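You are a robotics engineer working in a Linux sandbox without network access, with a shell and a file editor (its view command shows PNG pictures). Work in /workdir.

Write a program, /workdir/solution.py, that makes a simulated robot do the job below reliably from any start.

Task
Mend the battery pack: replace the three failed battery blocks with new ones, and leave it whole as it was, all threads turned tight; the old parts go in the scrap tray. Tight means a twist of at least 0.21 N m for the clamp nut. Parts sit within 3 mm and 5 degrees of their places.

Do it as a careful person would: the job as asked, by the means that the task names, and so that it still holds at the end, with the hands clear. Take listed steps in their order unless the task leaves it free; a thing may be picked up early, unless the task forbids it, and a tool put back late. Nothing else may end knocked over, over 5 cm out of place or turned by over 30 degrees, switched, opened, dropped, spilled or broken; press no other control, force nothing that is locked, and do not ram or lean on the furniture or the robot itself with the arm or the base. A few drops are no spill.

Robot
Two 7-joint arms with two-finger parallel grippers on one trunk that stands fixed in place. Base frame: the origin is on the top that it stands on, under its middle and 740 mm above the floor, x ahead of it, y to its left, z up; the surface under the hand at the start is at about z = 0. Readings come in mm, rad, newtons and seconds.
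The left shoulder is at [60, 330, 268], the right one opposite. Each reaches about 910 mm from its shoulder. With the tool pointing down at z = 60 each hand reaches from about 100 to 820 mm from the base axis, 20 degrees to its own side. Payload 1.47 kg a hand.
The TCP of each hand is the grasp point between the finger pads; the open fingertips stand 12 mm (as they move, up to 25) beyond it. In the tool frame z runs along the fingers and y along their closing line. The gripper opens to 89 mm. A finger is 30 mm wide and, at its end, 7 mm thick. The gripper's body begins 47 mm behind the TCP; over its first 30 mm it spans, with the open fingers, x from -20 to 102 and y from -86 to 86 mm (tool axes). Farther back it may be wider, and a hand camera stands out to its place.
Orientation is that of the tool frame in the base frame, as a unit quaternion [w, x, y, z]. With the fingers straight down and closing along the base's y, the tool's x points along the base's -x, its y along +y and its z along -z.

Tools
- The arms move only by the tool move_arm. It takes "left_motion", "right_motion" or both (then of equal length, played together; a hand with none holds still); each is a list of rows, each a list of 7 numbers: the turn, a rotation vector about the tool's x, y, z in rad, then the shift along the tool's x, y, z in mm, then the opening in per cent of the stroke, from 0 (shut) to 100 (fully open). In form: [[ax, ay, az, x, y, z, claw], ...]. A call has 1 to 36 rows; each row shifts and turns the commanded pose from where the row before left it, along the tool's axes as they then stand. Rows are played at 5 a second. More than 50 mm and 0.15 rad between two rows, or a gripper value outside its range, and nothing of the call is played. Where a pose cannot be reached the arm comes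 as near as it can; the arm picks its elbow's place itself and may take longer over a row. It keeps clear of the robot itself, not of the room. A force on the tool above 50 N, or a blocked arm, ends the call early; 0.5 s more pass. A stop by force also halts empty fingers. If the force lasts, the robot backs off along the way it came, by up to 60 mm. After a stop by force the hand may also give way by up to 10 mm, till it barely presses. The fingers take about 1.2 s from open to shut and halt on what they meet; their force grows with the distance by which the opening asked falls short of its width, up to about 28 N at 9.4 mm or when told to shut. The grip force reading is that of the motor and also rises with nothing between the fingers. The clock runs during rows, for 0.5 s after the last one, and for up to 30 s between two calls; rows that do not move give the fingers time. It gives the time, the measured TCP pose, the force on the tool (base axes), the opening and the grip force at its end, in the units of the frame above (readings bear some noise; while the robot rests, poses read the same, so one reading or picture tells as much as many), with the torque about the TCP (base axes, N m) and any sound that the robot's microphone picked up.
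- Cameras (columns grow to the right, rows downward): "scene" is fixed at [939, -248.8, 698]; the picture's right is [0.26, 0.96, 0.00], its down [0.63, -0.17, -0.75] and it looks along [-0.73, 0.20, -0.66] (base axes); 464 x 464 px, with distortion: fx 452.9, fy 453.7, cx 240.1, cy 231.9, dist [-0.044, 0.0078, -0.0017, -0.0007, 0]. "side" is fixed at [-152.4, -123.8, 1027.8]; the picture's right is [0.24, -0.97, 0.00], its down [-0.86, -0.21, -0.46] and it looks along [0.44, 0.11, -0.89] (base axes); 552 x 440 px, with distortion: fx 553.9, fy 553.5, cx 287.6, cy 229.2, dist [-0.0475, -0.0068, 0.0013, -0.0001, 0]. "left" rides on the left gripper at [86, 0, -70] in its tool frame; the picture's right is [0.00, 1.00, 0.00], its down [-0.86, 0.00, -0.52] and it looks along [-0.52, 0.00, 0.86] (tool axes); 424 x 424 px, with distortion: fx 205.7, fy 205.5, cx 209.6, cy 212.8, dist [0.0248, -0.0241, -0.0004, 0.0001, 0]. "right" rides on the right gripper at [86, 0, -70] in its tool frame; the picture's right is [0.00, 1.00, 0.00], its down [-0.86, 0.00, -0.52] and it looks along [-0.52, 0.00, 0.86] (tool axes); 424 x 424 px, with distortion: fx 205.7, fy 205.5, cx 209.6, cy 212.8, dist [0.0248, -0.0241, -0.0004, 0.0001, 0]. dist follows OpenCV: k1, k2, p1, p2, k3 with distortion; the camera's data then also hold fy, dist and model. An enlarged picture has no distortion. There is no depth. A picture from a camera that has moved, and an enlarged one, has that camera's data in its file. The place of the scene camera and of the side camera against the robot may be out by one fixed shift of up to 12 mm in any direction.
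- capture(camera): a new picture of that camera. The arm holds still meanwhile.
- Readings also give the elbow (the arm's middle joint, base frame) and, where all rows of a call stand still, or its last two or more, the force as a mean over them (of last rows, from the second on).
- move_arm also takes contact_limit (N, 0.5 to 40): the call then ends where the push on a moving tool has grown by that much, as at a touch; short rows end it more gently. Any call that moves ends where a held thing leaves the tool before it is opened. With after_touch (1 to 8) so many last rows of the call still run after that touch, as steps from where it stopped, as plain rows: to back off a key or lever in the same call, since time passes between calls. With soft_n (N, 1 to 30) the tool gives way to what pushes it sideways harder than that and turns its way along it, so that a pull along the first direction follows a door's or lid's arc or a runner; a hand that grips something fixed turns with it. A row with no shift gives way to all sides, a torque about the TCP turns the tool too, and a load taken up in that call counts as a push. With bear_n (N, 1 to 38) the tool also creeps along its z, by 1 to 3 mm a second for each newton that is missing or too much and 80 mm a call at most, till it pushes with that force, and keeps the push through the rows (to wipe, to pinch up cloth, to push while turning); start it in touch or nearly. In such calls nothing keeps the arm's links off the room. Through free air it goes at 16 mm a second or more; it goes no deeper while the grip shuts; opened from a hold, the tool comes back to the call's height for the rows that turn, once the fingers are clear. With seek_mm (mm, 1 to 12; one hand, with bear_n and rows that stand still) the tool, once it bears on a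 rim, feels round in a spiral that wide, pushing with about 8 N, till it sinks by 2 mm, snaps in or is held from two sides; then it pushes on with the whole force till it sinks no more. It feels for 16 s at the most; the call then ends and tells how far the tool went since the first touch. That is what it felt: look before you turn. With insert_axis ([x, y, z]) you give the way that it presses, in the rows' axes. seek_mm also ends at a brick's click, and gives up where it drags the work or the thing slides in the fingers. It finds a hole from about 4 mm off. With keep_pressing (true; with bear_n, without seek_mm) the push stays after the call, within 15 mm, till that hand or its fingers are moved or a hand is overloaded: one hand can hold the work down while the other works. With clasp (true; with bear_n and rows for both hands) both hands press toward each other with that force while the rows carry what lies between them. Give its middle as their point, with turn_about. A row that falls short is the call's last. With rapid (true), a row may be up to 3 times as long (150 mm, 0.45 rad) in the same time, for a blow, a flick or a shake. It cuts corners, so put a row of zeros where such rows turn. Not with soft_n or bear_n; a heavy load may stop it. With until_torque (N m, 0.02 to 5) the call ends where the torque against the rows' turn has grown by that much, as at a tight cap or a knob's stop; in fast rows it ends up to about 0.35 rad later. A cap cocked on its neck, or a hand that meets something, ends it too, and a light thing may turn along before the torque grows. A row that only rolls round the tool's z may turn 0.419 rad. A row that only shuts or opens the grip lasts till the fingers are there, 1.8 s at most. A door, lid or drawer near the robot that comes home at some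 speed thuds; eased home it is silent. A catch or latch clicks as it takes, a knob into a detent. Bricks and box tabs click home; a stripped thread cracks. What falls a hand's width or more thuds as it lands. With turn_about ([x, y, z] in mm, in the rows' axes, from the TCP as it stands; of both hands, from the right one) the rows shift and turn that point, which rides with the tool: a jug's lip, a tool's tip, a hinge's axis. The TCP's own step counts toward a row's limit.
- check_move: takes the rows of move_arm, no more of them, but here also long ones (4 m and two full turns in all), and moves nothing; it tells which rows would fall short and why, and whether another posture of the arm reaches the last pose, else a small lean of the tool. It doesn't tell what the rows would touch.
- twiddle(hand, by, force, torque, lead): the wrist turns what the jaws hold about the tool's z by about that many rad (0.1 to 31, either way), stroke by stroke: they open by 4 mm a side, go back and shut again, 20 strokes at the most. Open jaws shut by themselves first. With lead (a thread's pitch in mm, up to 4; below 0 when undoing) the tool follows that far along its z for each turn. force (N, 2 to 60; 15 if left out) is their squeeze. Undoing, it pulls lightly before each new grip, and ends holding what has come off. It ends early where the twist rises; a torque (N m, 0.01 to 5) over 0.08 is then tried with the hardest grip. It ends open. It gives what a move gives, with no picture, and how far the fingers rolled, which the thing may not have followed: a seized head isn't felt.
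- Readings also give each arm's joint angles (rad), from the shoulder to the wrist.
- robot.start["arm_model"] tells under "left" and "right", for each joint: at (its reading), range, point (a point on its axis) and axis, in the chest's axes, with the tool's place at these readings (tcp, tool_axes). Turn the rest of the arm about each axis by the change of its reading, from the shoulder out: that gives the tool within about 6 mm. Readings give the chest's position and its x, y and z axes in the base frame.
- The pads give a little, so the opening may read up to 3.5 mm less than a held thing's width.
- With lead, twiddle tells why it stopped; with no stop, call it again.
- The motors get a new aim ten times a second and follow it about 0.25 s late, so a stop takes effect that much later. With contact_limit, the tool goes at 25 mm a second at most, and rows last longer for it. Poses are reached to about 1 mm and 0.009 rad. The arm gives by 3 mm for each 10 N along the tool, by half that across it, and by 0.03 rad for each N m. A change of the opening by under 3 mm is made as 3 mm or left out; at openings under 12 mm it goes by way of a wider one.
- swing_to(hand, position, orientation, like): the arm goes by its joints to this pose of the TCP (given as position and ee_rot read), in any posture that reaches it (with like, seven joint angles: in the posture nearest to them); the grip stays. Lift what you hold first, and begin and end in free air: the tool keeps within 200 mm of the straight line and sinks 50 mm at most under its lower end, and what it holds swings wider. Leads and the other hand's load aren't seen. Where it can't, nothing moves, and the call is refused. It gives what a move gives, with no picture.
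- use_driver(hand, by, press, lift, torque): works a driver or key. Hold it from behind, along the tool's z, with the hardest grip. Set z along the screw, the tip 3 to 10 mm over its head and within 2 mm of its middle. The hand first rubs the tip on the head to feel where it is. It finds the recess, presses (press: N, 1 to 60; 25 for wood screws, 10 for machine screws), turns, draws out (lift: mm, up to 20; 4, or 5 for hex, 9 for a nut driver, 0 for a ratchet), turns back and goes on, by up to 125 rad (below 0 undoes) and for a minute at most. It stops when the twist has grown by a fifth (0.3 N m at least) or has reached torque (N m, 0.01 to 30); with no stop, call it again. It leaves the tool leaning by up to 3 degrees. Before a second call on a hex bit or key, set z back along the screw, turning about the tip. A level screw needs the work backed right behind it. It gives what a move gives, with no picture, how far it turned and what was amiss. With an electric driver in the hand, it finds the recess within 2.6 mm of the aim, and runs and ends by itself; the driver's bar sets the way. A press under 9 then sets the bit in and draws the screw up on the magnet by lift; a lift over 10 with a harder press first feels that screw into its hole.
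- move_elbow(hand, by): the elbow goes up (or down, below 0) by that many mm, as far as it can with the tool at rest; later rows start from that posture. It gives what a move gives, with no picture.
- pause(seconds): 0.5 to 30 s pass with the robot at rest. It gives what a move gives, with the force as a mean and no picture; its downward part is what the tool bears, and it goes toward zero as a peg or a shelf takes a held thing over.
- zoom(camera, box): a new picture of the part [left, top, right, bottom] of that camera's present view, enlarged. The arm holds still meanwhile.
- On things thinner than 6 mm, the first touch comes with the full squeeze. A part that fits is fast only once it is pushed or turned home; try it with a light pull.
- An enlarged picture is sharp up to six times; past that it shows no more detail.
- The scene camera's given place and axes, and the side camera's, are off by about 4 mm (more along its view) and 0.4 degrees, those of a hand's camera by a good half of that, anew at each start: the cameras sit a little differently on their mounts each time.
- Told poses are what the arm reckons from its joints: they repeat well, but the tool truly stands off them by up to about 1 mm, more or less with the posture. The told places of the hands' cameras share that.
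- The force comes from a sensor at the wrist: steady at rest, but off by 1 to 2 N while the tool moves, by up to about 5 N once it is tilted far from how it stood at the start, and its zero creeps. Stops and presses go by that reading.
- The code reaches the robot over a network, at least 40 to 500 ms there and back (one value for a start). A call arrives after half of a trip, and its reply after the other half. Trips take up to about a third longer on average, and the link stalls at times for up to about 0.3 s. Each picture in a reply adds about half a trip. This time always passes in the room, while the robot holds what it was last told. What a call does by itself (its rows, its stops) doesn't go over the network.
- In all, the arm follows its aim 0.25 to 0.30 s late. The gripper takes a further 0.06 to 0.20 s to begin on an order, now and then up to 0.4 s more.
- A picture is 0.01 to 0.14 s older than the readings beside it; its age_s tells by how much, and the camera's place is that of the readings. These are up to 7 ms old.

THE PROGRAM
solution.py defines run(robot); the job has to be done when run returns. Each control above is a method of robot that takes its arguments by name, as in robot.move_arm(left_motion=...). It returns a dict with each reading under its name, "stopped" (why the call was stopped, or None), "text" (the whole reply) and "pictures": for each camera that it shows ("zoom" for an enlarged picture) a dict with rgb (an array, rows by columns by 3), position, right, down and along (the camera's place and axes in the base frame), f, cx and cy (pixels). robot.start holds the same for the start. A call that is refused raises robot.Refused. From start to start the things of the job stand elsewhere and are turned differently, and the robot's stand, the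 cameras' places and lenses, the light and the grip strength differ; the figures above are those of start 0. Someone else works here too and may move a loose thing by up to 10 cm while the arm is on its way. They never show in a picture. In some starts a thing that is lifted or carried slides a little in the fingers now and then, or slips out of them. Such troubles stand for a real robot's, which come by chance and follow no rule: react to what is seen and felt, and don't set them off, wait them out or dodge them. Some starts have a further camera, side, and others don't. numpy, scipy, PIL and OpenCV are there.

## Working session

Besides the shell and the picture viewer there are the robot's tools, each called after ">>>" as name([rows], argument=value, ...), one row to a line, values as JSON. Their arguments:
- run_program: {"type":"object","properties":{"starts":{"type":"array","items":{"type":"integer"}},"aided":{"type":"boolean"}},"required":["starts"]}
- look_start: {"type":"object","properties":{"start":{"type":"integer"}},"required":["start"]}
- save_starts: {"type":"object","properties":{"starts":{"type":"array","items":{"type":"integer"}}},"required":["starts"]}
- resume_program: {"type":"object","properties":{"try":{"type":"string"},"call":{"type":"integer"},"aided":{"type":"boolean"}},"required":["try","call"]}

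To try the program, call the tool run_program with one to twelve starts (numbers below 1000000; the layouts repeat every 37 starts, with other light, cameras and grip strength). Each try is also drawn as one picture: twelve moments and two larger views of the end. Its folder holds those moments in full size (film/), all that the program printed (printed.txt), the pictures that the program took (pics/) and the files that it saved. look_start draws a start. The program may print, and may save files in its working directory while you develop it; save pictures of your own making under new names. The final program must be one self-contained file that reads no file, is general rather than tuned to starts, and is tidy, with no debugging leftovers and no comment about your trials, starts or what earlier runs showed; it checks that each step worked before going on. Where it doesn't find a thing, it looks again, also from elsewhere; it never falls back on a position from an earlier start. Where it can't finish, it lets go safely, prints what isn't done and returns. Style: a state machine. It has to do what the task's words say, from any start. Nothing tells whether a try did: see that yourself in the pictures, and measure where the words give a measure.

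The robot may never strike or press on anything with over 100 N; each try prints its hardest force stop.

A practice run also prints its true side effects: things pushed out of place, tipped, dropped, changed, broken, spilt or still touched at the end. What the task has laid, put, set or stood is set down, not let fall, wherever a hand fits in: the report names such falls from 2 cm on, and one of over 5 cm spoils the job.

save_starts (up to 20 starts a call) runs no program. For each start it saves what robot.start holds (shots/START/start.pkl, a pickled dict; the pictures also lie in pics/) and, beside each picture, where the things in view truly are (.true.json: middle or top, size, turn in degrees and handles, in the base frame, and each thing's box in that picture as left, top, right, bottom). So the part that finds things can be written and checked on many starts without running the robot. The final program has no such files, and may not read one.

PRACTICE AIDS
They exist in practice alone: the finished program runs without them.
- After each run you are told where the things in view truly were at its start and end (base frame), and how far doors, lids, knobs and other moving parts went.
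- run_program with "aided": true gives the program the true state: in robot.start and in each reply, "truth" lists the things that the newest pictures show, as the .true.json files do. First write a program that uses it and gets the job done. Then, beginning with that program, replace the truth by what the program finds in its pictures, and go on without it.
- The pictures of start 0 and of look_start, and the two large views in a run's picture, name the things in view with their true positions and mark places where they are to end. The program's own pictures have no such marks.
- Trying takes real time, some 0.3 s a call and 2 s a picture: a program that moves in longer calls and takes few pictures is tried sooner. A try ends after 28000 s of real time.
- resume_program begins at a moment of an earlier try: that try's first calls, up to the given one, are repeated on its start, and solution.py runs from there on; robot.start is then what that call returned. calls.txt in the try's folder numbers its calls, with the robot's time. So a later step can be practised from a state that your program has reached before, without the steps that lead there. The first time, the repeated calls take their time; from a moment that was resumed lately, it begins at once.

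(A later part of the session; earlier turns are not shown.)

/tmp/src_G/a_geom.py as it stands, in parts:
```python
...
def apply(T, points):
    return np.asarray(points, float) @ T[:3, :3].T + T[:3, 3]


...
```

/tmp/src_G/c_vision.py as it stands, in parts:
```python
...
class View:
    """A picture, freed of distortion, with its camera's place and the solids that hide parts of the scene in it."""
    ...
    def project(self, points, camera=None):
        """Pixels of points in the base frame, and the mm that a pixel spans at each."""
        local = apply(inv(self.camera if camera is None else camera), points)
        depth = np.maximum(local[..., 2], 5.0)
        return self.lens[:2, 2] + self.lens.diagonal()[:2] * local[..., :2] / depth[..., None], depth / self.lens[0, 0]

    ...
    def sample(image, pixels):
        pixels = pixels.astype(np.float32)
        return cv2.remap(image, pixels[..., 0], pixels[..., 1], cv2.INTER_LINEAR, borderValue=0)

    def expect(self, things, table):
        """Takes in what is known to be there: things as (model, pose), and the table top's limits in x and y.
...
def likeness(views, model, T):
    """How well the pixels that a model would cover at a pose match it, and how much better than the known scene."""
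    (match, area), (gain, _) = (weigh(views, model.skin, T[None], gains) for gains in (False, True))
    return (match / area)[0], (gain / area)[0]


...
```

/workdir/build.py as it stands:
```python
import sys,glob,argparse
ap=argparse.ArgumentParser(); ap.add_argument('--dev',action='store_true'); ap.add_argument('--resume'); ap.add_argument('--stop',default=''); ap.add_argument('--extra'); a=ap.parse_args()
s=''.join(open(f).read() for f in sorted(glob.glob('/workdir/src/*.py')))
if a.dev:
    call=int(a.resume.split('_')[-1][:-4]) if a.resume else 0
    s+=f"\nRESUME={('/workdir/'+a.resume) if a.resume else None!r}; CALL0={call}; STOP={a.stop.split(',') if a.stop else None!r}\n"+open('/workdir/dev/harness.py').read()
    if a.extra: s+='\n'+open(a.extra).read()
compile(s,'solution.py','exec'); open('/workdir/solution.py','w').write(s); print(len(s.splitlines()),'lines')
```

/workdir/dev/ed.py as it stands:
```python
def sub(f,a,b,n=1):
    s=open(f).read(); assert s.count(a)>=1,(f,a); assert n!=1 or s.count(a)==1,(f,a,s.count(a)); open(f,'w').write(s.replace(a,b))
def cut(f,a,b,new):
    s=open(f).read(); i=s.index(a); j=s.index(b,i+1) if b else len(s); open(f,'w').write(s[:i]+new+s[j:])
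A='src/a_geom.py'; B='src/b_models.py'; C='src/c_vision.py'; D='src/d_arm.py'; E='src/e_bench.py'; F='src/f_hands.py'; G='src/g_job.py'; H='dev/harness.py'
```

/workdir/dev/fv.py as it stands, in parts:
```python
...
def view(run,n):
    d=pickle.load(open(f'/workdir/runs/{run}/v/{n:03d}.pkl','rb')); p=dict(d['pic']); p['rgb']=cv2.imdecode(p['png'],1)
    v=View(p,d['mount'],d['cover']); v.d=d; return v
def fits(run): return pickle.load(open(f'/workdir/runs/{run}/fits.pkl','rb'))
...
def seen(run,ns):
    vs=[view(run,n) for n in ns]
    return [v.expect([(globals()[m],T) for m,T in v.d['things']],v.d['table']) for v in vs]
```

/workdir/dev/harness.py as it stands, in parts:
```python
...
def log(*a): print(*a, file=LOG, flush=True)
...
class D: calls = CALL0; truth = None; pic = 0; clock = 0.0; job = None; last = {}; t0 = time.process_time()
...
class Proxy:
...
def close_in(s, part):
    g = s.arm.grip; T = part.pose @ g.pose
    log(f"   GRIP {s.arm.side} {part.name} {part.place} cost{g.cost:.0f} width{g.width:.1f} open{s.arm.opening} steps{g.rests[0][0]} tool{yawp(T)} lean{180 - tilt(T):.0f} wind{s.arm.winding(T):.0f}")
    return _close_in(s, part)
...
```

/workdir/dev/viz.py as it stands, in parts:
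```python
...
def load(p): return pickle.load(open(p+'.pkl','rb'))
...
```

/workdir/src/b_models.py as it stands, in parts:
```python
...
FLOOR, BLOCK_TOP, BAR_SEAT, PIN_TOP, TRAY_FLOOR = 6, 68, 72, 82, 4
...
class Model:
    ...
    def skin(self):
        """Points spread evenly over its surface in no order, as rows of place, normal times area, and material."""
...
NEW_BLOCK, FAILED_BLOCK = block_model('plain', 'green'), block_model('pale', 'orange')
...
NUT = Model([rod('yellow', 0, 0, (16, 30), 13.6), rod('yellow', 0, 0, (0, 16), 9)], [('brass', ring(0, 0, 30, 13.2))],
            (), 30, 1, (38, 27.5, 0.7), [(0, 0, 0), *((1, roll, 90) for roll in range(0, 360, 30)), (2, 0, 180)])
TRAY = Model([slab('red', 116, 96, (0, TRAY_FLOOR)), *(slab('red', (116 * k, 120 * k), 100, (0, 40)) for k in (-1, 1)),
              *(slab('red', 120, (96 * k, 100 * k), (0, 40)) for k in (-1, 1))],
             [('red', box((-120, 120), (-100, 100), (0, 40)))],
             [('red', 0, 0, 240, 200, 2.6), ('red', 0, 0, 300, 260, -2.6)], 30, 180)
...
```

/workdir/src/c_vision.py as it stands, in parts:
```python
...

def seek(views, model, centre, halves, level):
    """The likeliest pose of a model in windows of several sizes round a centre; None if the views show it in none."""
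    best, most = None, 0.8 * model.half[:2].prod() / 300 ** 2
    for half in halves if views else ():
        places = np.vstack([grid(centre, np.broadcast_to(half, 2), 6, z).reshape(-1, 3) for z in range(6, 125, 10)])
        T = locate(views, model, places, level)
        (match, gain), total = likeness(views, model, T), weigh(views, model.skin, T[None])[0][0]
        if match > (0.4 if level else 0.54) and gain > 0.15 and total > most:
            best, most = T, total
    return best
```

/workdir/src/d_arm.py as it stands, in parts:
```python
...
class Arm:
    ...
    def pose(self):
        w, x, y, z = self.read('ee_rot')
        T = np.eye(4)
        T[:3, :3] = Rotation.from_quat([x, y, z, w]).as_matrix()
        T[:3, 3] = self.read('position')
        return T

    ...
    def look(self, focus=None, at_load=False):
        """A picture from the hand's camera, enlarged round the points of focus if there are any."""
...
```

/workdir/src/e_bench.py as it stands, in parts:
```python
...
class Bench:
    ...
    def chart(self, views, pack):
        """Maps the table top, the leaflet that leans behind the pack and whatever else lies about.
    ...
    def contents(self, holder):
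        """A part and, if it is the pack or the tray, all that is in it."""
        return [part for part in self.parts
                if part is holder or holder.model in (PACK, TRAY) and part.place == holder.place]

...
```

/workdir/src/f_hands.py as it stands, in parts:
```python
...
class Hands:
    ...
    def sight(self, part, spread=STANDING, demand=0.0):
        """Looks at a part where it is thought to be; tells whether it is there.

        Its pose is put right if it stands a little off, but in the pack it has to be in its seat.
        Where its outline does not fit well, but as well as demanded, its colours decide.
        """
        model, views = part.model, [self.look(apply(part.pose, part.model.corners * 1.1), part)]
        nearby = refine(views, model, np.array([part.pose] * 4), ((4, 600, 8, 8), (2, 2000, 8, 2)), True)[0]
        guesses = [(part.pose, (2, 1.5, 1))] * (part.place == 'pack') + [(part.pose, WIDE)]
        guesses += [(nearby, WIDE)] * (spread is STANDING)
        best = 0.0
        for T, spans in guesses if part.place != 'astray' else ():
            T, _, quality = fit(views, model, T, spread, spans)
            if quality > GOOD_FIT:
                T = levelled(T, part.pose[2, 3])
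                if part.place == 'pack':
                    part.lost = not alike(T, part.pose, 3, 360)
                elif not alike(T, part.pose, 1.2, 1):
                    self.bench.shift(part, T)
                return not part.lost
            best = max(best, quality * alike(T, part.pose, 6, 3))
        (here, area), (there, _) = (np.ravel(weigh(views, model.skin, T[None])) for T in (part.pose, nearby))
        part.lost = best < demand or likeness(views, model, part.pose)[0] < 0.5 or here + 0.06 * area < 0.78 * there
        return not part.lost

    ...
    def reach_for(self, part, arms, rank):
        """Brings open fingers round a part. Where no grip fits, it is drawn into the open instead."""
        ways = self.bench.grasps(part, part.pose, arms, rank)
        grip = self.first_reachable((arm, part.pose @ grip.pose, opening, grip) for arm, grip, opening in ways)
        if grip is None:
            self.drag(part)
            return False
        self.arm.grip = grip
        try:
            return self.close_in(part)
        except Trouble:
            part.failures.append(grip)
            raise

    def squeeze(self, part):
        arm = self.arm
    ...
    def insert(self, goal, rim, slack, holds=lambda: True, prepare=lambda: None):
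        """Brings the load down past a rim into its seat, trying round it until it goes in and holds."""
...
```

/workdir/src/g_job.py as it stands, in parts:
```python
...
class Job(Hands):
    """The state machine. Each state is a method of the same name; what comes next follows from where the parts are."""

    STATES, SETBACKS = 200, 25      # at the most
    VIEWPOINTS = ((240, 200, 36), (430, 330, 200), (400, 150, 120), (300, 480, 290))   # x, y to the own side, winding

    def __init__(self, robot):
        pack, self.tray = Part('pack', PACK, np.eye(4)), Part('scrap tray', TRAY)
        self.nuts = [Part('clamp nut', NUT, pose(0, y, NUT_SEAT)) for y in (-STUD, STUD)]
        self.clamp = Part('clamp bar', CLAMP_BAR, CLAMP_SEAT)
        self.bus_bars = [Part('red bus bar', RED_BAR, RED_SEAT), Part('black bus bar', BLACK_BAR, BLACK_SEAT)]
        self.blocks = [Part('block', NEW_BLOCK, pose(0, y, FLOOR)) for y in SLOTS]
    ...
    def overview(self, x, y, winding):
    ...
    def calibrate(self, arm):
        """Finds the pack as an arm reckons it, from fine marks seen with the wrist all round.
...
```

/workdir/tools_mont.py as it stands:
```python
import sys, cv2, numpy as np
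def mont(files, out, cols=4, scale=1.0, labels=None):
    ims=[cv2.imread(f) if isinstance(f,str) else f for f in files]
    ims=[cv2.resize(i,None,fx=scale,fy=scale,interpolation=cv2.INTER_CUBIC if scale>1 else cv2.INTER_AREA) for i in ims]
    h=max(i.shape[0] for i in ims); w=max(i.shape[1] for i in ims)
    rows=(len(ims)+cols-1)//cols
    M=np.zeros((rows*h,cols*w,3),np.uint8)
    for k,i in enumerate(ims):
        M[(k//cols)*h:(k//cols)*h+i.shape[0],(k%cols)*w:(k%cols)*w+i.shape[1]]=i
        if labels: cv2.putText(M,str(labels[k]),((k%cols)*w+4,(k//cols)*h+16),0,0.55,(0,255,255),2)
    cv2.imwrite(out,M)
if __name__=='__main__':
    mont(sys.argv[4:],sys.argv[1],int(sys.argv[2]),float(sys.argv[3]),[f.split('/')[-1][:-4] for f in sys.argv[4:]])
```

View /workdir/tmp/m.png

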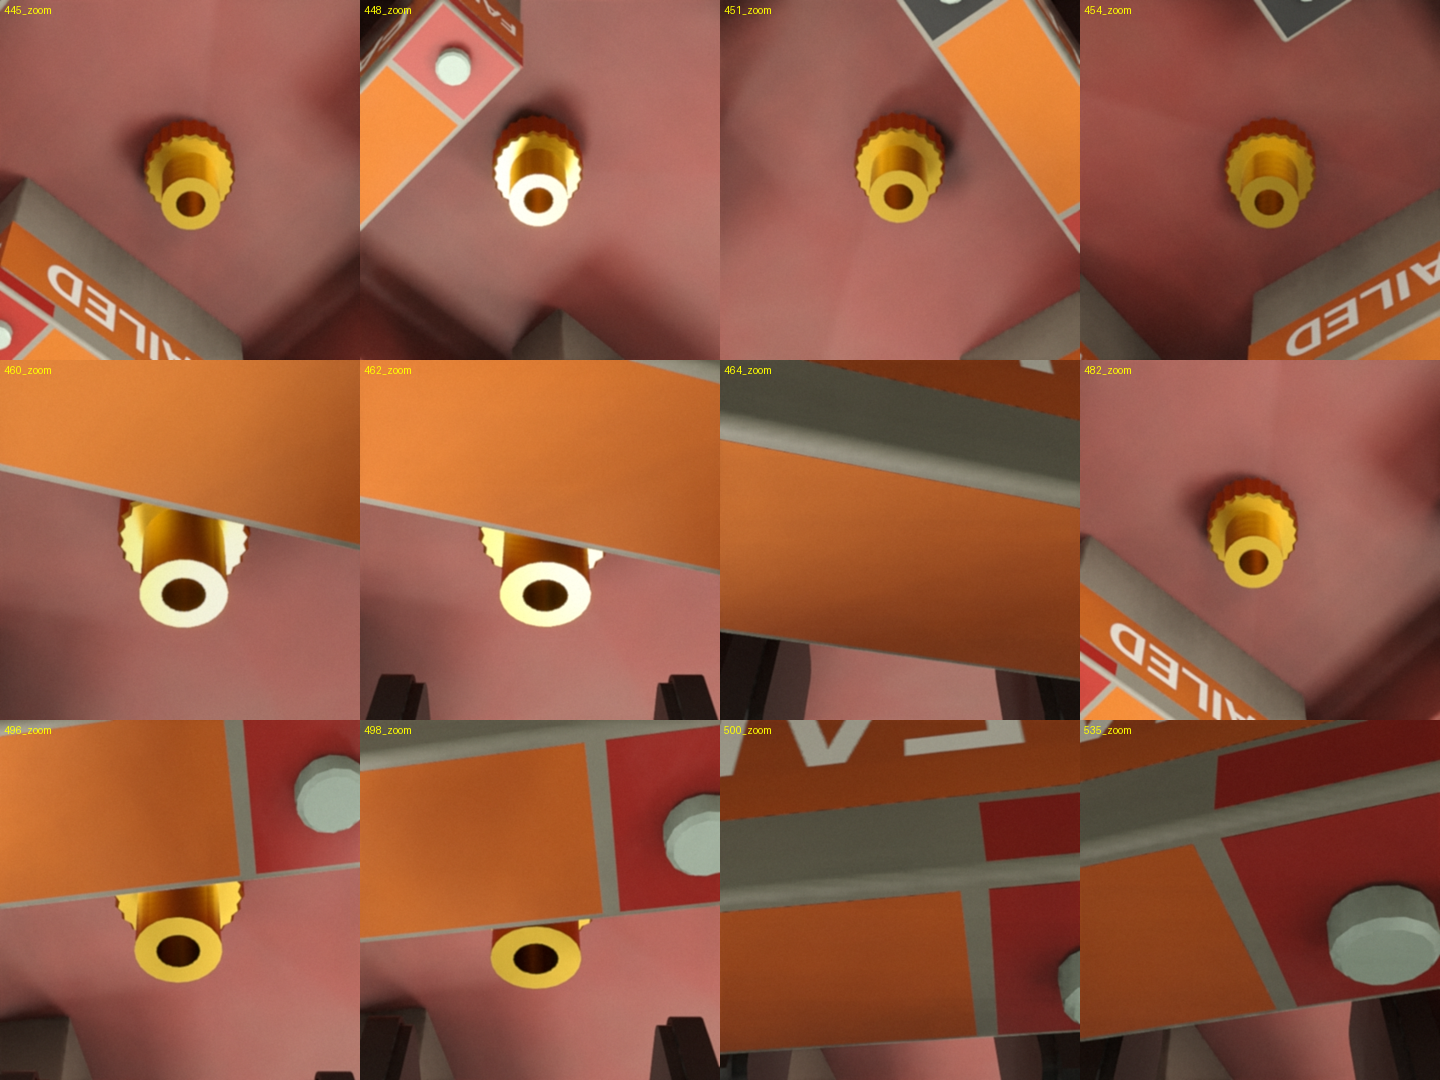

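```bash
cd /workdir && python - <<'EOF'
import sys; sys.path.insert(0,'dev')
from ed import *
sub(C,'''def seek(views, model, centre, halves, level):''','''def screened(view, model, T):
    """Whether known things stand between the camera and most of a model at a pose."""
    pixels, size = view.project(apply(T, model.skin[:400, :3]))
    depth = view.sample(view.depth, pixels[None])[0]
    return np.mean((depth > 0) & (depth < size * view.lens[0, 0] - 10)) > 0.7


def seek(views, model, centre, halves, level):''')
sub(F,'''        Where its outline does not fit well, but as well as demanded, its colours decide.
        """
        model, views = part.model, [self.look(apply(part.pose, part.model.corners * 1.1), part)]
''','''        Where its outline does not fit well, but as well as demanded, its colours decide.
        A loose part that other things screen is taken to be there; the fingers will tell.
        """
        model, views = part.model, [self.look(apply(part.pose, part.model.corners * 1.1), part)]
        if part.place in ('table', 'astray') and screened(views[0], model, part.pose):
            return True
''')
sub(F,'''        try:
            return self.close_in(part)
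        except Trouble:
            part.failures.append(grip)
            raise
''','''        try:
            there = self.close_in(part)
        except Trouble:
            part.failures.append(grip)
            raise
        if not there and part.tries > 1:
            part.failures.append(grip)
        return there
''')
EOF
for r in runs/041_* runs/04[567]_* runs/050_*; do echo -n "$(grep -c '^===' $r/log.txt)$(grep -q 'is mended' $r/printed.txt || echo x) "; done; echo; cat dev/harness.py
```

```text
65 31 52 85x 65x 42 35 43 66x 80 49 68x 30 28 31 31 30 28 38 28 28 33 34 60 30 36 34 31 33 41 31 31 31 28 39 31 28 30 35 30 28 31 31 31 28 57 28 28 28 31 28 40 

# ======== dev harness (not part of the final program)
import pickle, os, sys, time, traceback
np.set_printoptions(precision=2, suppress=True, linewidth=220)
LOG = open('log.txt', 'w')
def log(*a): print(*a, file=LOG, flush=True)
gauge_model = cache(gauge_model); GAUGE = gauge_model(True, True); GAUGE0 = gauge_model(False, False); GAUGE1 = gauge_model(True, False); GAUGE2 = gauge_model(False, True)
MODELS = {k: v for k, v in globals().items() if isinstance(v, Model)}
def mname(m): return next((k for k, v in MODELS.items() if v is m), 'JOINED')
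TRUE_NAME = {'NEW_BLOCK': 'battery block', 'FAILED_BLOCK': 'failed battery block', 'RED_BAR': 'red bus bar', 'BLACK_BAR': 'black bus bar',
             'CLAMP_BAR': 'clamp bar', 'NUT': 'clamp nut', 'TRAY': 'scrap tray', 'GAUGE': 'clamp bar'}
class D: calls = CALL0; truth = None; pic = 0; clock = 0.0; job = None; last = {}; t0 = time.process_time()
def yawp(T): return np.r_[T[:3, 3], heading(T)]
def who(k):
    names = []
    f = sys._getframe(k)
    while f is not None and len(names) < 2:
        if not f.f_code.co_name.startswith('<') and f.f_code.co_name not in ('g', 'w'): names.append(f.f_code.co_name)
        f = f.f_back
    return '/'.join(names[::-1])
class Proxy:
    def __init__(s, r): s.r = r; s.start = r.start; s.Refused = r.Refused
    def __getattr__(s, name):
        f = getattr(s.r, name)
        def call(**kw):
            D.calls += 1
            cpu = time.process_time() - D.t0
            if cpu > 2.5: log(f'   CPU {cpu:.1f}')
            try: r = f(**kw)
            except Exception as e: log('REFUSED', name, e); raise
            finally: D.t0 = time.process_time()
            if r.get('truth') is not None and name in ('capture', 'zoom'): D.truth = r['truth']
            if name == 'move_arm':
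                h = 'left' if 'left_motion' in kw else 'right'; rows = np.array(kw[h + '_motion']); D.clock = r['clock']; D.last = r
                ex = [l.replace('the force on the tool changed by as much as was asked; the commanded pose now lies on the row\'s line, as far along as the tool got', 'touch')[:170] for l in r['text'].split('\n') if not l.startswith(('left_', 'right_', 'chest', 'clock', 'stops so')) and 'joints allow' not in l]
                q = r[h + '_ee_rot']; R = Rotation.from_quat([*q[1:], q[0]]).as_matrix(); o = {k: v for k, v in kw.items() if 'motion' not in k}
                log(f"{D.calls} {r['clock']:.1f} {h[0]} {who(3)} n{len(rows)} {list(o.values()) or ''} p{r[h+'_position']} y{np.degrees(np.arctan2(-R[0,1],R[1,1])):.1f} j{np.degrees(r[h+'_joint angles'][6]):.0f}",
                    f"F{np.round(r.get(h+'_mean force', r[h+'_ft_force']),1)} T{r[h+'_ft_torque'][2]} w{r[h+'_width']}", *ex)
            elif name in ('move_elbow', 'swing_to'):
                h = kw['hand']; log(f"{D.calls} {r['clock']:.1f} {h[0]} POSTURE {name} {who(3)} p{r[h+'_position']} j{np.degrees(r[h+'_joint angles']).round()} e{r[h+'_elbow']}")
            elif name == 'check_move' and 'fall short' in r['text']: log(D.calls, 'check', r['text'][:200])
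            return r
        return call
def true_of(model, T):
    n = TRUE_NAME.get(mname(model))
    c = apply(T, (0, 0, 80) if model is GAUGE else model.centre)
    ts = [t for t in D.truth or [] if t['name'] == n and 'centre' in t]
    if not ts: return ''
    t = min(ts, key=lambda t: np.linalg.norm(np.array(t['centre']) - c))
    e = c - t['centre']; yw = t['yaw'] + (90 if 'block' in n or model is GAUGE or model is TRAY else 0)
    return f"err{e} dyaw{0 if model is NUT else wrap(heading(T) - yw, 360 if model is NEW_BLOCK else 180):.1f} tilt{t.get('tilt')}"
_View = View.__init__
def view_init(s, picture, mount=np.eye(4), cover=()):
    _View(s, picture, mount, cover); D.pic += 1; s.n = D.pic
    p = {k: v for k, v in picture.items() if k != 'rgb'}; p['png'] = cv2.imencode('.png', picture['rgb'])[1]
    os.makedirs('v', exist_ok=True)
    a = D.job.arm if D.job else None
    s.saved = dict(pic=p, mount=mount, cover=list(cover), truth=D.truth, tool=a and a.pose, width=a and a.width, side=a and a.side)
    pickle.dump(s.saved, open(f'v/{D.pic:03d}.pkl', 'wb'))
View.__init__ = view_init
_expect = View.expect
def expect(s, things, table):
    s.saved.update(things=[(mname(m), T) for m, T in things], table=table); pickle.dump(s.saved, open(f'v/{s.n:03d}.pkl', 'wb'))
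    return _expect(s, things, table)
View.expect = expect
FITS = []
def keep(**k): FITS.append(k); pickle.dump(FITS, open('fits.pkl', 'wb'))
_fit = fit
def fit(views, model, T, spread, *a, **k):
    r = _fit(views, model, T, spread, *a, **k)
    log(f"   FIT {who(2)} v{views[0].n} {mname(model)} q{r[2]:.2f} d{untwist(inv(T) @ r[0])}", true_of(model, r[0]), f"mount{untwist(r[1])}" if 'GAUGE' in mname(model) else '', f"at{yawp(r[0] @ pose(z=PIN_TOP))}" if 'GAUGE' in mname(model) else '')
    keep(who=who(2), views=[v.n for v in views], model=mname(model), prior=T, spread=spread, args=a, result=r[0], q=r[2])
    return r
_detect = detect
def detect(views, model, *a, **k):
    r = _detect(views, model, *a, **k)
    log(f"   DETECT v{views[0].n} {mname(model)}", [(round(float(s), 2), *np.round(yawp(T)[[0, 1, 3]]).astype(int).tolist()) for s, T in r[:5]])
    return r
_likeness = likeness
def likeness(views, model, T):
    r = _likeness(views, model, T)
    log(f"   LIKE {who(2)} v{[v.n for v in views]} {mname(model)} at{apply(T, model.centre)} tilt{tilt(T):.0f} match{r[0]:.2f} gain{r[1]:.2f}", true_of(model, T))
    keep(who=who(2), views=[v.n for v in views], model=mname(model), result=T, q=r[0])
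    return r
def after(cls, name, note):
    f = getattr(cls, name)
    def w(*a, **k):
        r = f(*a, **k); log('   ' + name.upper(), note(r, *a)); return r
    setattr(cls, name, w)
after(Job, 'settle', lambda r, s, part, T: f'{part.name} {part.place} {yawp(part.pose)} tilt {tilt(T):.0f} {true_of(part.model, T)}')
after(Hands, 'see_load', lambda r, s: f'{untwist(s.arm.held @ s.arm.grip.pose)}')
after(Hands, 'feel_load', lambda r, s, *a: f'{untwist(s.arm.held @ s.arm.grip.pose)}')
after(Bench, 'chart', lambda r, s, *a: f'top {s.top.ravel()} leaflet {[yawp(T) for m, T in s.fixtures[5:]]}')
after(Job, 'make_room', lambda r, s, *a: [(p.name, p.arm.side, np.round(yawp(p.spot)).tolist()) for p in s.parts if p.spot is not None])
after(Hands, 'bring_over', lambda r, s, *a: f'{yawp(r)} tilt {tilt(r):.0f}')
after(Hands, 'touch', lambda r, *a: f'{r:.1f}')
_close_in = Hands.close_in
def close_in(s, part):
    g = s.arm.grip; T = part.pose @ g.pose
    log(f"   GRIP {s.arm.side} {part.name} {part.place} cost{g.cost:.0f} width{g.width:.1f} open{s.arm.opening} steps{g.rests[0][0]} tool{yawp(T)} lean{180 - tilt(T):.0f} wind{s.arm.winding(T):.0f}")
    return _close_in(s, part)
Hands.close_in = close_in
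CLASSES = (Job, Arm, Part, Bench, View, Grip)
class P(pickle.Pickler):
    def persistent_id(s, o):
        if isinstance(o, Proxy): return 'robot'
        if isinstance(o, Model): return mname(o)
        if isinstance(o, type) and o in CLASSES: return o.__name__
class U(pickle.Unpickler):
    def persistent_load(s, k): return D.robot if k == 'robot' else globals()[k]
def wrap_state(name):
    f = getattr(Job, name)
    def g(s, subject):
        if sys._getframe(1).f_code.co_name == 'run':
            log(f"=== {name} {getattr(subject, 'name', getattr(subject, 'side', ''))} call {D.calls} t {D.clock:.0f}")
            P(open(f'state_{D.calls}.pkl', 'wb')).dump(s)
            if STOP and name in STOP: raise KeyboardInterrupt
        try: return f(s, subject)
        except Trouble as e: log('!!! TROUBLE', name, e); raise
    setattr(Job, name, g)
for st in State:
    if st.name not in ('FINISH', 'DONE'): wrap_state(st.name.lower())
def run(robot):
    D.robot = Proxy(robot); D.truth = robot.start.get('truth')
    D.job = job = U(open(RESUME, 'rb')).load() if RESUME else Job(D.robot)
    for arm in job.arms:
        for k, v in dict(barred=[], popped=False).items(): arm.__dict__.setdefault(k, v)
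        if not hasattr(arm, 'joints'):
            first = U(open(os.path.dirname(RESUME).replace('034_start12', '025_start12') + '/state_0.pkl', 'rb')).load().arms[arm.side == 'right']
            arm.joints, arm.first_pose = first.readings['arm_model'][arm.side], first.pose
    for part in job.parts: part.__dict__.setdefault('drags', [])
    if RESUME and len(job.bench.fixtures) == 4:
        job.bench.fixtures[3:3] = [(WALL, pose(350, side * (max(side * edge, 540) + 120 + WALL.half[1]))) for side, edge in zip((-1, 1), job.bench.top[:, 1])]
    try:
        if 'experiment' in globals(): experiment(job)
        else: job.run(robot.Refused)
    except KeyboardInterrupt: print('stopped')
    except Exception: log(traceback.format_exc()); print(traceback.format_exc()[-600:])
    print(f'clock {D.clock:.0f} calls {D.calls}')
```

>>> save_starts(starts=[279])

```text
shots/279: start.pkl, pics/000_scene.true.json, pics/000_right.true.json, pics/000_left.true.json, pics/000_side.true.json
```

```bash
cd /workdir && sed -n 362,392p runs/051_start279/calls.txt | tr '\n' ';'; cat dev/viz.py | head -20
```

```text
362 726.7 s move_arm;363 728.9 s move_arm;364 730.6 s swing_to;365 732.4 s swing_to;366 734.4 s swing_to;367 735.8 s swing_to;368 737.4 s move_arm;369 738.5 s move_elbow;370 738.8 s check_move;371 741.6 s move_arm;372 741.8 s zoom;373 742.9 s move_arm;374 745.0 s move_arm;375 745.2 s zoom;376 747.4 s move_arm;377 747.6 s zoom;378 749.3 s move_arm;379 751.7 s move_arm;380 755.6 s move_arm;381 756.5 s move_arm;382 756.8 s check_move;383 758.8 s move_arm;384 759.0 s capture;385 759.5 s check_move;386 762.8 s move_arm;387 763.0 s capture;388 763.5 s check_move;389 766.6 s move_arm;390 766.9 s capture;391 767.3 s check_move;392 770.5 s move_arm;import sys,pickle,glob
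sys.path.insert(0,'/workdir')
import numpy as np, cv2
np.set_printoptions(precision=2,suppress=True,linewidth=200)
from tools_mont import mont
G={}
for f in sorted(glob.glob('/workdir/src/[a-c]_*.py')): exec(compile(open(f).read(),f,'exec'),globals())
def load(p): return pickle.load(open(p+'.pkl','rb'))
def toolof(pic,h):
    q=pic['last'][h+'_ee_rot']; T=np.eye(4); T[:3,:3]=Rotation.from_quat([*q[1:],q[0]]).as_matrix(); T[:3,3]=pic['last'][h+'_position']; return T
def mkview(pic,h,mount=np.eye(4)):
    T=toolof(pic,h); return View(pic,mount,[apply(T,s) for s in gripper_solids(pic['last'][h+'_width'])])
def draw(view,items,s=2,camera=None,edges=None):
    im=cv2.resize(view.rgb[:,:,::-1].astype(np.uint8),None,fx=s,fy=s,interpolation=cv2.INTER_CUBIC)
    m=cv2.resize(view.open,None,fx=s,fy=s,interpolation=cv2.INTER_NEAREST)<0.5
    im[m]=(im[m]*0.7+np.array([70,0,40])).astype(np.uint8)
    for model,T in items:
        for ch,p in model.marks:
            uv=(view.project(apply(T,p),camera)[0].clip(-3000,3000)+0.5)*s-0.5
            cv2.polylines(im,[cv2.convexHull((uv*16).astype(np.int32))],True,(255,255,0),1,cv2.LINE_AA,4)
```

```bash
cd /workdir && sed -i 's/STATES, SETBACKS = 200, 25 /STATES, SETBACKS = 110, 25 /' src/g_job.py && grep -n "STATES, SETBACKS" src/g_job.py && cat > dev/x279.py <<'EOF'
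def run(robot):
    D.robot = Proxy(robot); now = dict(robot.start)
    D.robot.start = pickle.load(open('/workdir/shots/279/start.pkl', 'rb'))
    D.job = job = Job(D.robot)
    for arm in job.arms:
        arm.readings = {**arm.readings, **now}; arm.aim = arm.pose; arm.opening = arm.width
    job.pack.pose, job.pack.lost = pose(365, -10), False
    for part in job.bench.contents(job.pack): part.pose, part.lost = job.pack.pose @ part.home, False
    job.tray.place, job.tray.pose, job.tray.lost = 'tray', pose(345, -340), False
    failed = [job.blocks[k] for k in (0, 3, 5)]
    for b, s, at in zip(failed, job.spares, ((400, -409, 0), (289, -270, 180), (434, -306, 270))):
        s.home, s.place, s.pose, s.lost = b.home, 'pack', b.pose, False
        b.name, b.model, b.place, b.pose = 'failed block', FAILED_BLOCK, 'tray', pose(at[0], at[1], TRAY_FLOOR, at[2])
    n0, n1 = job.nuts
    n1.place, n1.pose, n1.arm = 'table', pose(390, 213), job.arms[0]
    n0.place, n0.pose, n0.arm, n0.lost, n0.fell = 'astray', pose(400, -300, 20), job.arms[1], True, True
    n0.fast = n1.fast = False
    for bar in (job.clamp, *job.bus_bars): bar.arm = job.arms[0]
    job.arm = job.arms[1]
    try:
        views = job.overview(*job.VIEWPOINTS[0]) + job.overview(*job.VIEWPOINTS[1])
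        job.bench.chart(views, job.pack.pose)
        job.calibrate(job.arms[1]); job.failed = failed
        job.arms[0].pack = job.arms[1].pack
        job.STATES = 16; STOP_AT.append(1)
        job.run(robot.Refused)
    except KeyboardInterrupt: print('stopped')
    except Exception: log(traceback.format_exc()); print(traceback.format_exc()[-900:])
    print(f'clock {D.clock:.0f} calls {D.calls}')
STOP_AT = []
_start_nut = Job.start_nut
def start_nut(s, nut):
    if nut is s.nuts[1]: raise KeyboardInterrupt
    log(f"=== start_nut call {D.calls}")
    return _start_nut(s, nut)
Job.start_nut = start_nut
EOF
python build.py --dev --extra dev/x279.py && cat > dev/t41.py <<'EOF'
import sys; sys.path.insert(0,'/workdir/dev')
from fv import *
import json
from PIL import Image
things=[(TRAY,pose(345,-340))]+[(FAILED_BLOCK,pose(x,y,4,a)) for x,y,a in ((400,-409,0),(289,-270,180),(434,-306,270))]
T=pose(383,-319,34)@pose(roll=180)
for n in (445,448,460,462,464,496,498,500,535):
    p=json.load(open(f'/workdir/runs/051_start279/pics/{n}_zoom.json')); p['rgb']=np.array(Image.open(f'/workdir/runs/051_start279/pics/{n}_zoom.png').convert('RGB'))
    v=View(p).expect(things,np.array([[0,-650],[700,650]])); print(n,screened(v,NUT,T),np.round(likeness([v],NUT,T)[0],2))
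count=tot=0
for run in ('050_start27','050_start263','047_start236'):
    done=set()
    for f in fits(run):
        if f['who'].endswith('sight') and f['views'][0] not in done and f['model']!='TRAY':
            done.add(f['views'][0]); v=seen(run,f['views'])[0]; m=globals()[f['model']]; Tq=f.get('prior',f['result'])
            px,size=v.project(apply(Tq,m.skin[:400,:3])); d=v.sample(v.depth,px[None])[0]; s=np.mean((d>0)&(d<size*v.lens[0,0]-10)); tot+=1
            if s>0.4: print(run,f['views'],f['model'],np.round(Tq[:3,3]),round(s,2))
print(tot)
EOF
timeout 100 python dev/t41.py
```

```text
28:    STATES, SETBACKS = 110, 25      # at the most
2197 lines
445 False 0.61
448 False 0.47
460 False 0.53
462 False 0.57
464 True 0.0
496 False 0.58
498 True 0.71
500 True 0.0
535 True 0.0
157
```

>>> resume_program(try="051_start279", call=386, aided=true)

```text
start 279: the program ran to its end; ended at 1181 s after 263 calls; force stops 0; side effects: none; picture: runs/053_start279/film.png
truly, at the start (base frame, mm): battery block middle [408.0, 316.0, 33.0], turned 81.0 degrees; battery block middle [365.0, 53.0, 39.0], turned -90.0 degrees; battery block middle [467.0, 188.0, 33.0], turned 170.0 degrees; battery block middle [365.0, -31.0, 39.0], turned -90.0 degrees; battery block middle [365.0, -73.0, 39.0], turned -90.0 degrees; battery block middle [344.0, 442.0, 33.0], turned 157.0 degrees; clamp bar middle [365.0, -10.0, 80.0], turned -90.0 degrees; red bus bar middle [403.0, -10.0, 84.0], turned -90.0 degrees; black bus bar middle [327.0, -10.0, 84.0], turned -90.0 degrees; clamp nut middle [365.0, 130.0, 91.0], turned -90.0 degrees; clamp nut middle [365.0, -150.0, 91.0], turned -90.0 degrees; failed battery block middle [365.0, 95.0, 39.0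], turned -90.0 degrees; failed battery block middle [365.0, 11.0, 39.0], turned -90.0 degrees; failed battery block middle [365.0, -115.0, 39.0], turned -90.0 degrees; scrap tray top [345.0, -340.0, 4.0], turned -90.0 degrees; leaflet middle [616.0, 83.0, 133.0], turned -87.0 degrees
truly, at the end (base frame, mm): battery block middle [365.0, 11.0, 39.0], turned -90.0 degrees; battery block middle [365.0, 53.0, 39.0], turned -90.0 degrees; battery block middle [365.0, -114.0, 39.0], turned -90.0 degrees; battery block middle [365.0, -31.0, 39.0], turned -90.0 degrees; battery block middle [365.0, -73.0, 39.0], turned -90.0 degrees; battery block middle [364.0, 96.0, 39.0], turned -90.0 degrees; clamp bar middle [364.0, -11.0, 80.0], turned -90.0 degrees; red bus bar middle [403.0, -10.0, 84.0], turned -90.0 degrees; black bus bar middle [327.0, -10.0, 84.0], turned -90.0 degrees; clamp nut middle [390.0, 213.0, 15.0], turned 43.0 degrees; clamp nut middle [550.0, -455.0, 15.0], turned -120.0 degrees; failed battery block middle [400.0, -409.0, 37.0], turned -90.0 degrees; failed battery block middle [289.0, -270.0, 37.0], turned 90.0 degrees; failed battery block middle [434.0, -306.0, 37.0], turned 180.0 degrees; scrap tray top [345.0, -340.0, 4.0], turned -90.0 degrees; scrap tray middle [345.0, -340.0, 20.0], turned -90.0 degrees
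Not done: start nut (clamp nut), start nut (clamp nut), tighten nut (clamp nut), tighten nut (clamp nut)
clock 1180 calls 263
```

```bash
cd /workdir; grep "===\|GRIP\|SETTLE\|TROUBLE\|BRING\|LIKE sight\|sight" runs/053_start279/log.txt | cut -c1-190
```

```text
=== calibrate right arm call 8 t 785
=== search clamp nut call 27 t 824
   SETTLE clamp nut astray [ 381.44 -319.05   34.    154.94] tilt 180 err[-1.56 -0.05  0.  ] dyaw0.0 tilt180
=== start_nut call 54
   GRIP right clamp nut astray cost33 width18.0 open29.0 steps1 tool[ 369.86 -327.14   49.63   34.94] lean35 wind326
   LIKE close_in/sight v[24] NUT at[ 381.44 -319.05   19.  ] tilt180 match0.24 gain0.20 err[-1.56 -0.05  0.  ] dyaw0.0 tilt180
=== search clamp nut call 57 t 866
   SETTLE clamp nut astray [ 381.3  -318.84   34.    -28.8 ] tilt 180 err[-1.7   0.16  0.  ] dyaw0.0 tilt180
=== start_nut call 83
   GRIP right clamp nut astray cost33 width18.0 open29.0 steps1 tool[ 369.22 -326.16   49.63   31.2 ] lean35 wind330
   LIKE close_in/sight v[33] NUT at[ 381.3  -318.84   19.  ] tilt180 match0.23 gain0.18 err[-1.7   0.16  0.  ] dyaw0.0 tilt180
=== search clamp nut call 87 t 905
   SETTLE clamp nut astray [ 381.41 -318.77   34.    149.09] tilt 180 err[-1.59  0.23 -0.  ] dyaw0.0 tilt180
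=== start_nut call 113
   GRIP right clamp nut astray cost33 width18.0 open29.0 steps1 tool[ 369.07 -325.64   49.63   29.09] lean35 wind332
   LIKE close_in/sight v[42] NUT at[ 381.41 -318.77   19.  ] tilt180 match0.24 gain0.19 err[-1.59  0.23 -0.  ] dyaw0.0 tilt180
=== search clamp nut call 117 t 945
   SETTLE clamp nut astray [ 381.46 -319.02   34.    -27.16] tilt 180 err[-1.54 -0.02 -0.  ] dyaw0.0 tilt180
=== start_nut call 143
   GRIP right clamp nut astray cost24 width18.0 open38.0 steps2 tool[ 389.14 -318.64   47.69 -177.16] lean15 wind179
   LIKE close_in/sight v[51] NUT at[ 381.46 -319.02   19.  ] tilt180 match0.58 gain0.52 err[-1.54 -0.02 -0.  ] dyaw0.0 tilt180
=== put_aside clamp nut call 153 t 1003
   BRING_OVER [ 530. -330.   30.   75.] tilt 180
=== search clamp nut call 158 t 1016
   SETTLE clamp nut astray [ 529.15 -329.15   30.   -123.58] tilt 180 err[-1.85 -0.15  0.  ] dyaw0.0 tilt180
=== start_nut call 182
   GRIP right clamp nut astray cost34 width18.0 open38.0 steps1 tool[ 530.03 -315.05   45.63  -93.58] lean35 wind95
   LIKE close_in/sight v[62] NUT at[ 529.15 -329.15   15.  ] tilt180 match0.82 gain0.75 err[-1.85 -0.15  0.  ] dyaw0.0 tilt180
   LIKE close_in/sight v[63] NUT at[ 529.15 -329.15   15.  ] tilt180 match0.78 gain0.71 err[-1.85 -0.15  0.  ] dyaw0.0 tilt180
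   LIKE close_in/sight v[64] NUT at[ 529.15 -329.15   15.  ] tilt180 match0.71 gain0.65 err[-1.85 -0.15  0.  ] dyaw0.0 tilt180
=== put_aside clamp nut call 191 t 1063
   BRING_OVER [ 524.39 -465.61   13.6  -135.  ] tilt 90
=== search clamp nut call 197 t 1078
   SETTLE clamp nut astray [ 521.47 -464.65   13.59 -134.14] tilt 90 err[-1.09  0.11 -0.41] dyaw0.0 tilt90
=== start_nut call 221
   GRIP right clamp nut astray cost22 width27.2 open47.2 steps0 tool[ 541.24 -444.28   32.72 -134.14] lean35 wind121
   LIKE close_in/sight v[73] NUT at[ 531.91 -453.89   13.59] tilt90 match0.92 gain0.86 err[-1.09  0.11 -0.41] dyaw0.0 tilt90
   LIKE close_in/sight v[74] NUT at[ 531.91 -453.89   13.59] tilt90 match0.93 gain0.87 err[-1.09  0.11 -0.41] dyaw0.0 tilt90
   LIKE close_in/sight v[75] NUT at[ 531.91 -453.89   13.59] tilt90 match0.91 gain0.68 err[-1.09  0.11 -0.41] dyaw0.0 tilt90
=== put_aside clamp nut call 231 t 1128
   BRING_OVER [ 550. -455.    0. -135.] tilt 0
=== search clamp nut call 237 t 1142
   SETTLE clamp nut table [ 548.82 -454.36    0.   -168.19] tilt 1 err[-0.9   0.47 -1.1 ] dyaw0.0 tilt0
```

```bash
cd /workdir && cp old/solution_final_048.py solution.py && cmp solution.py runs/049_start36/solution.py && echo same && wc -l solution.py && ls runs | tail -8 && cat build.py
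```

```text
same
2006 solution.py
051_start284
051_start285
051_start286
051_start287
051_start288
051_start289
051_start290
053_start279
import sys,glob,argparse
ap=argparse.ArgumentParser(); ap.add_argument('--dev',action='store_true'); ap.add_argument('--resume'); ap.add_argument('--stop',default=''); ap.add_argument('--extra'); a=ap.parse_args()
s=''.join(open(f).read() for f in sorted(glob.glob('/workdir/src/*.py')))
if a.dev:
    call=int(a.resume.split('_')[-1][:-4]) if a.resume else 0
    s+=f"\nRESUME={('/workdir/'+a.resume) if a.resume else None!r}; CALL0={call}; STOP={a.stop.split(',') if a.stop else None!r}\n"+open('/workdir/dev/harness.py').read()
    if a.extra: s+='\n'+open(a.extra).read()
compile(s,'solution.py','exec'); open('/workdir/solution.py','w').write(s); print(len(s.splitlines()),'lines')
```

```bash
cd /workdir && python build.py && cp solution.py old/solution_final_B.py && diff old/solution_final_048.py solution.py; grep -n "open(\|pickle\|truth\|RESUME" solution.py | head; for d in runs/049_start* runs/050_start* runs/051_start* runs/048_start*; do [ -f $d/calls.txt ] && echo "$d $(wc -l < $d/calls.txt) $(wc -l < $d/printed.txt)"; done
```

```text
2019 lines
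681a682,688
> def screened(view, model, T):
>     """Whether known things stand between the camera and most of a model at a pose."""
>     pixels, size = view.project(apply(T, model.skin[:400, :3]))
>     depth = view.sample(view.depth, pixels[None])[0]
>     return np.mean((depth > 0) & (depth < size * view.lens[0, 0] - 10)) > 0.7
> 
> 
1311a1319
>         A loose part that other things screen is taken to be there; the fingers will tell.
1313a1322,1323
>         if part.place in ('table', 'astray') and screened(views[0], model, part.pose):
>             return True
1381c1391
<             return self.close_in(part)
---
>             there = self.close_in(part)
1384a1395,1397
>         if not there and part.tries > 1:
>             part.failures.append(grip)
>         return there
1585c1598
<     STATES, SETBACKS = 200, 25      # at the most
---
>     STATES, SETBACKS = 110, 25      # at the most
runs/049_start259 685 3
runs/049_start260 532 1
runs/049_start261 562 1
runs/049_start262 590 1
runs/049_start263 551 2
runs/049_start264 726 3
runs/049_start265 544 1
runs/049_start32 625 1
runs/049_start33 530 1
runs/049_start34 557 1
runs/049_start35 568 1
runs/049_start36 964 4
runs/050_start20 541 2
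runs/050_start263 621 3
runs/050_start264 570 2
runs/050_start27 731 3
runs/051_start279 3354 4
runs/051_start280 537 1
runs/051_start281 630 1
runs/051_start282 517 1
runs/051_start283 583 2
runs/051_start284 586 1
runs/051_start285 547 1
runs/051_start286 549 1
runs/051_start287 637 2
runs/051_start288 552 1
runs/051_start289 615 1
runs/051_start290 552 1
runs/048_start20 681 2
runs/048_start21 679 2
runs/048_start22 575 1
runs/048_start23 544 1
runs/048_start24 522 1
runs/048_start25 789 4
runs/048_start26 534 1
runs/048_start27 716 3
runs/048_start28 528 1
runs/048_start29 556 1
runs/048_start30 554 1
runs/048_start31 748 2
```

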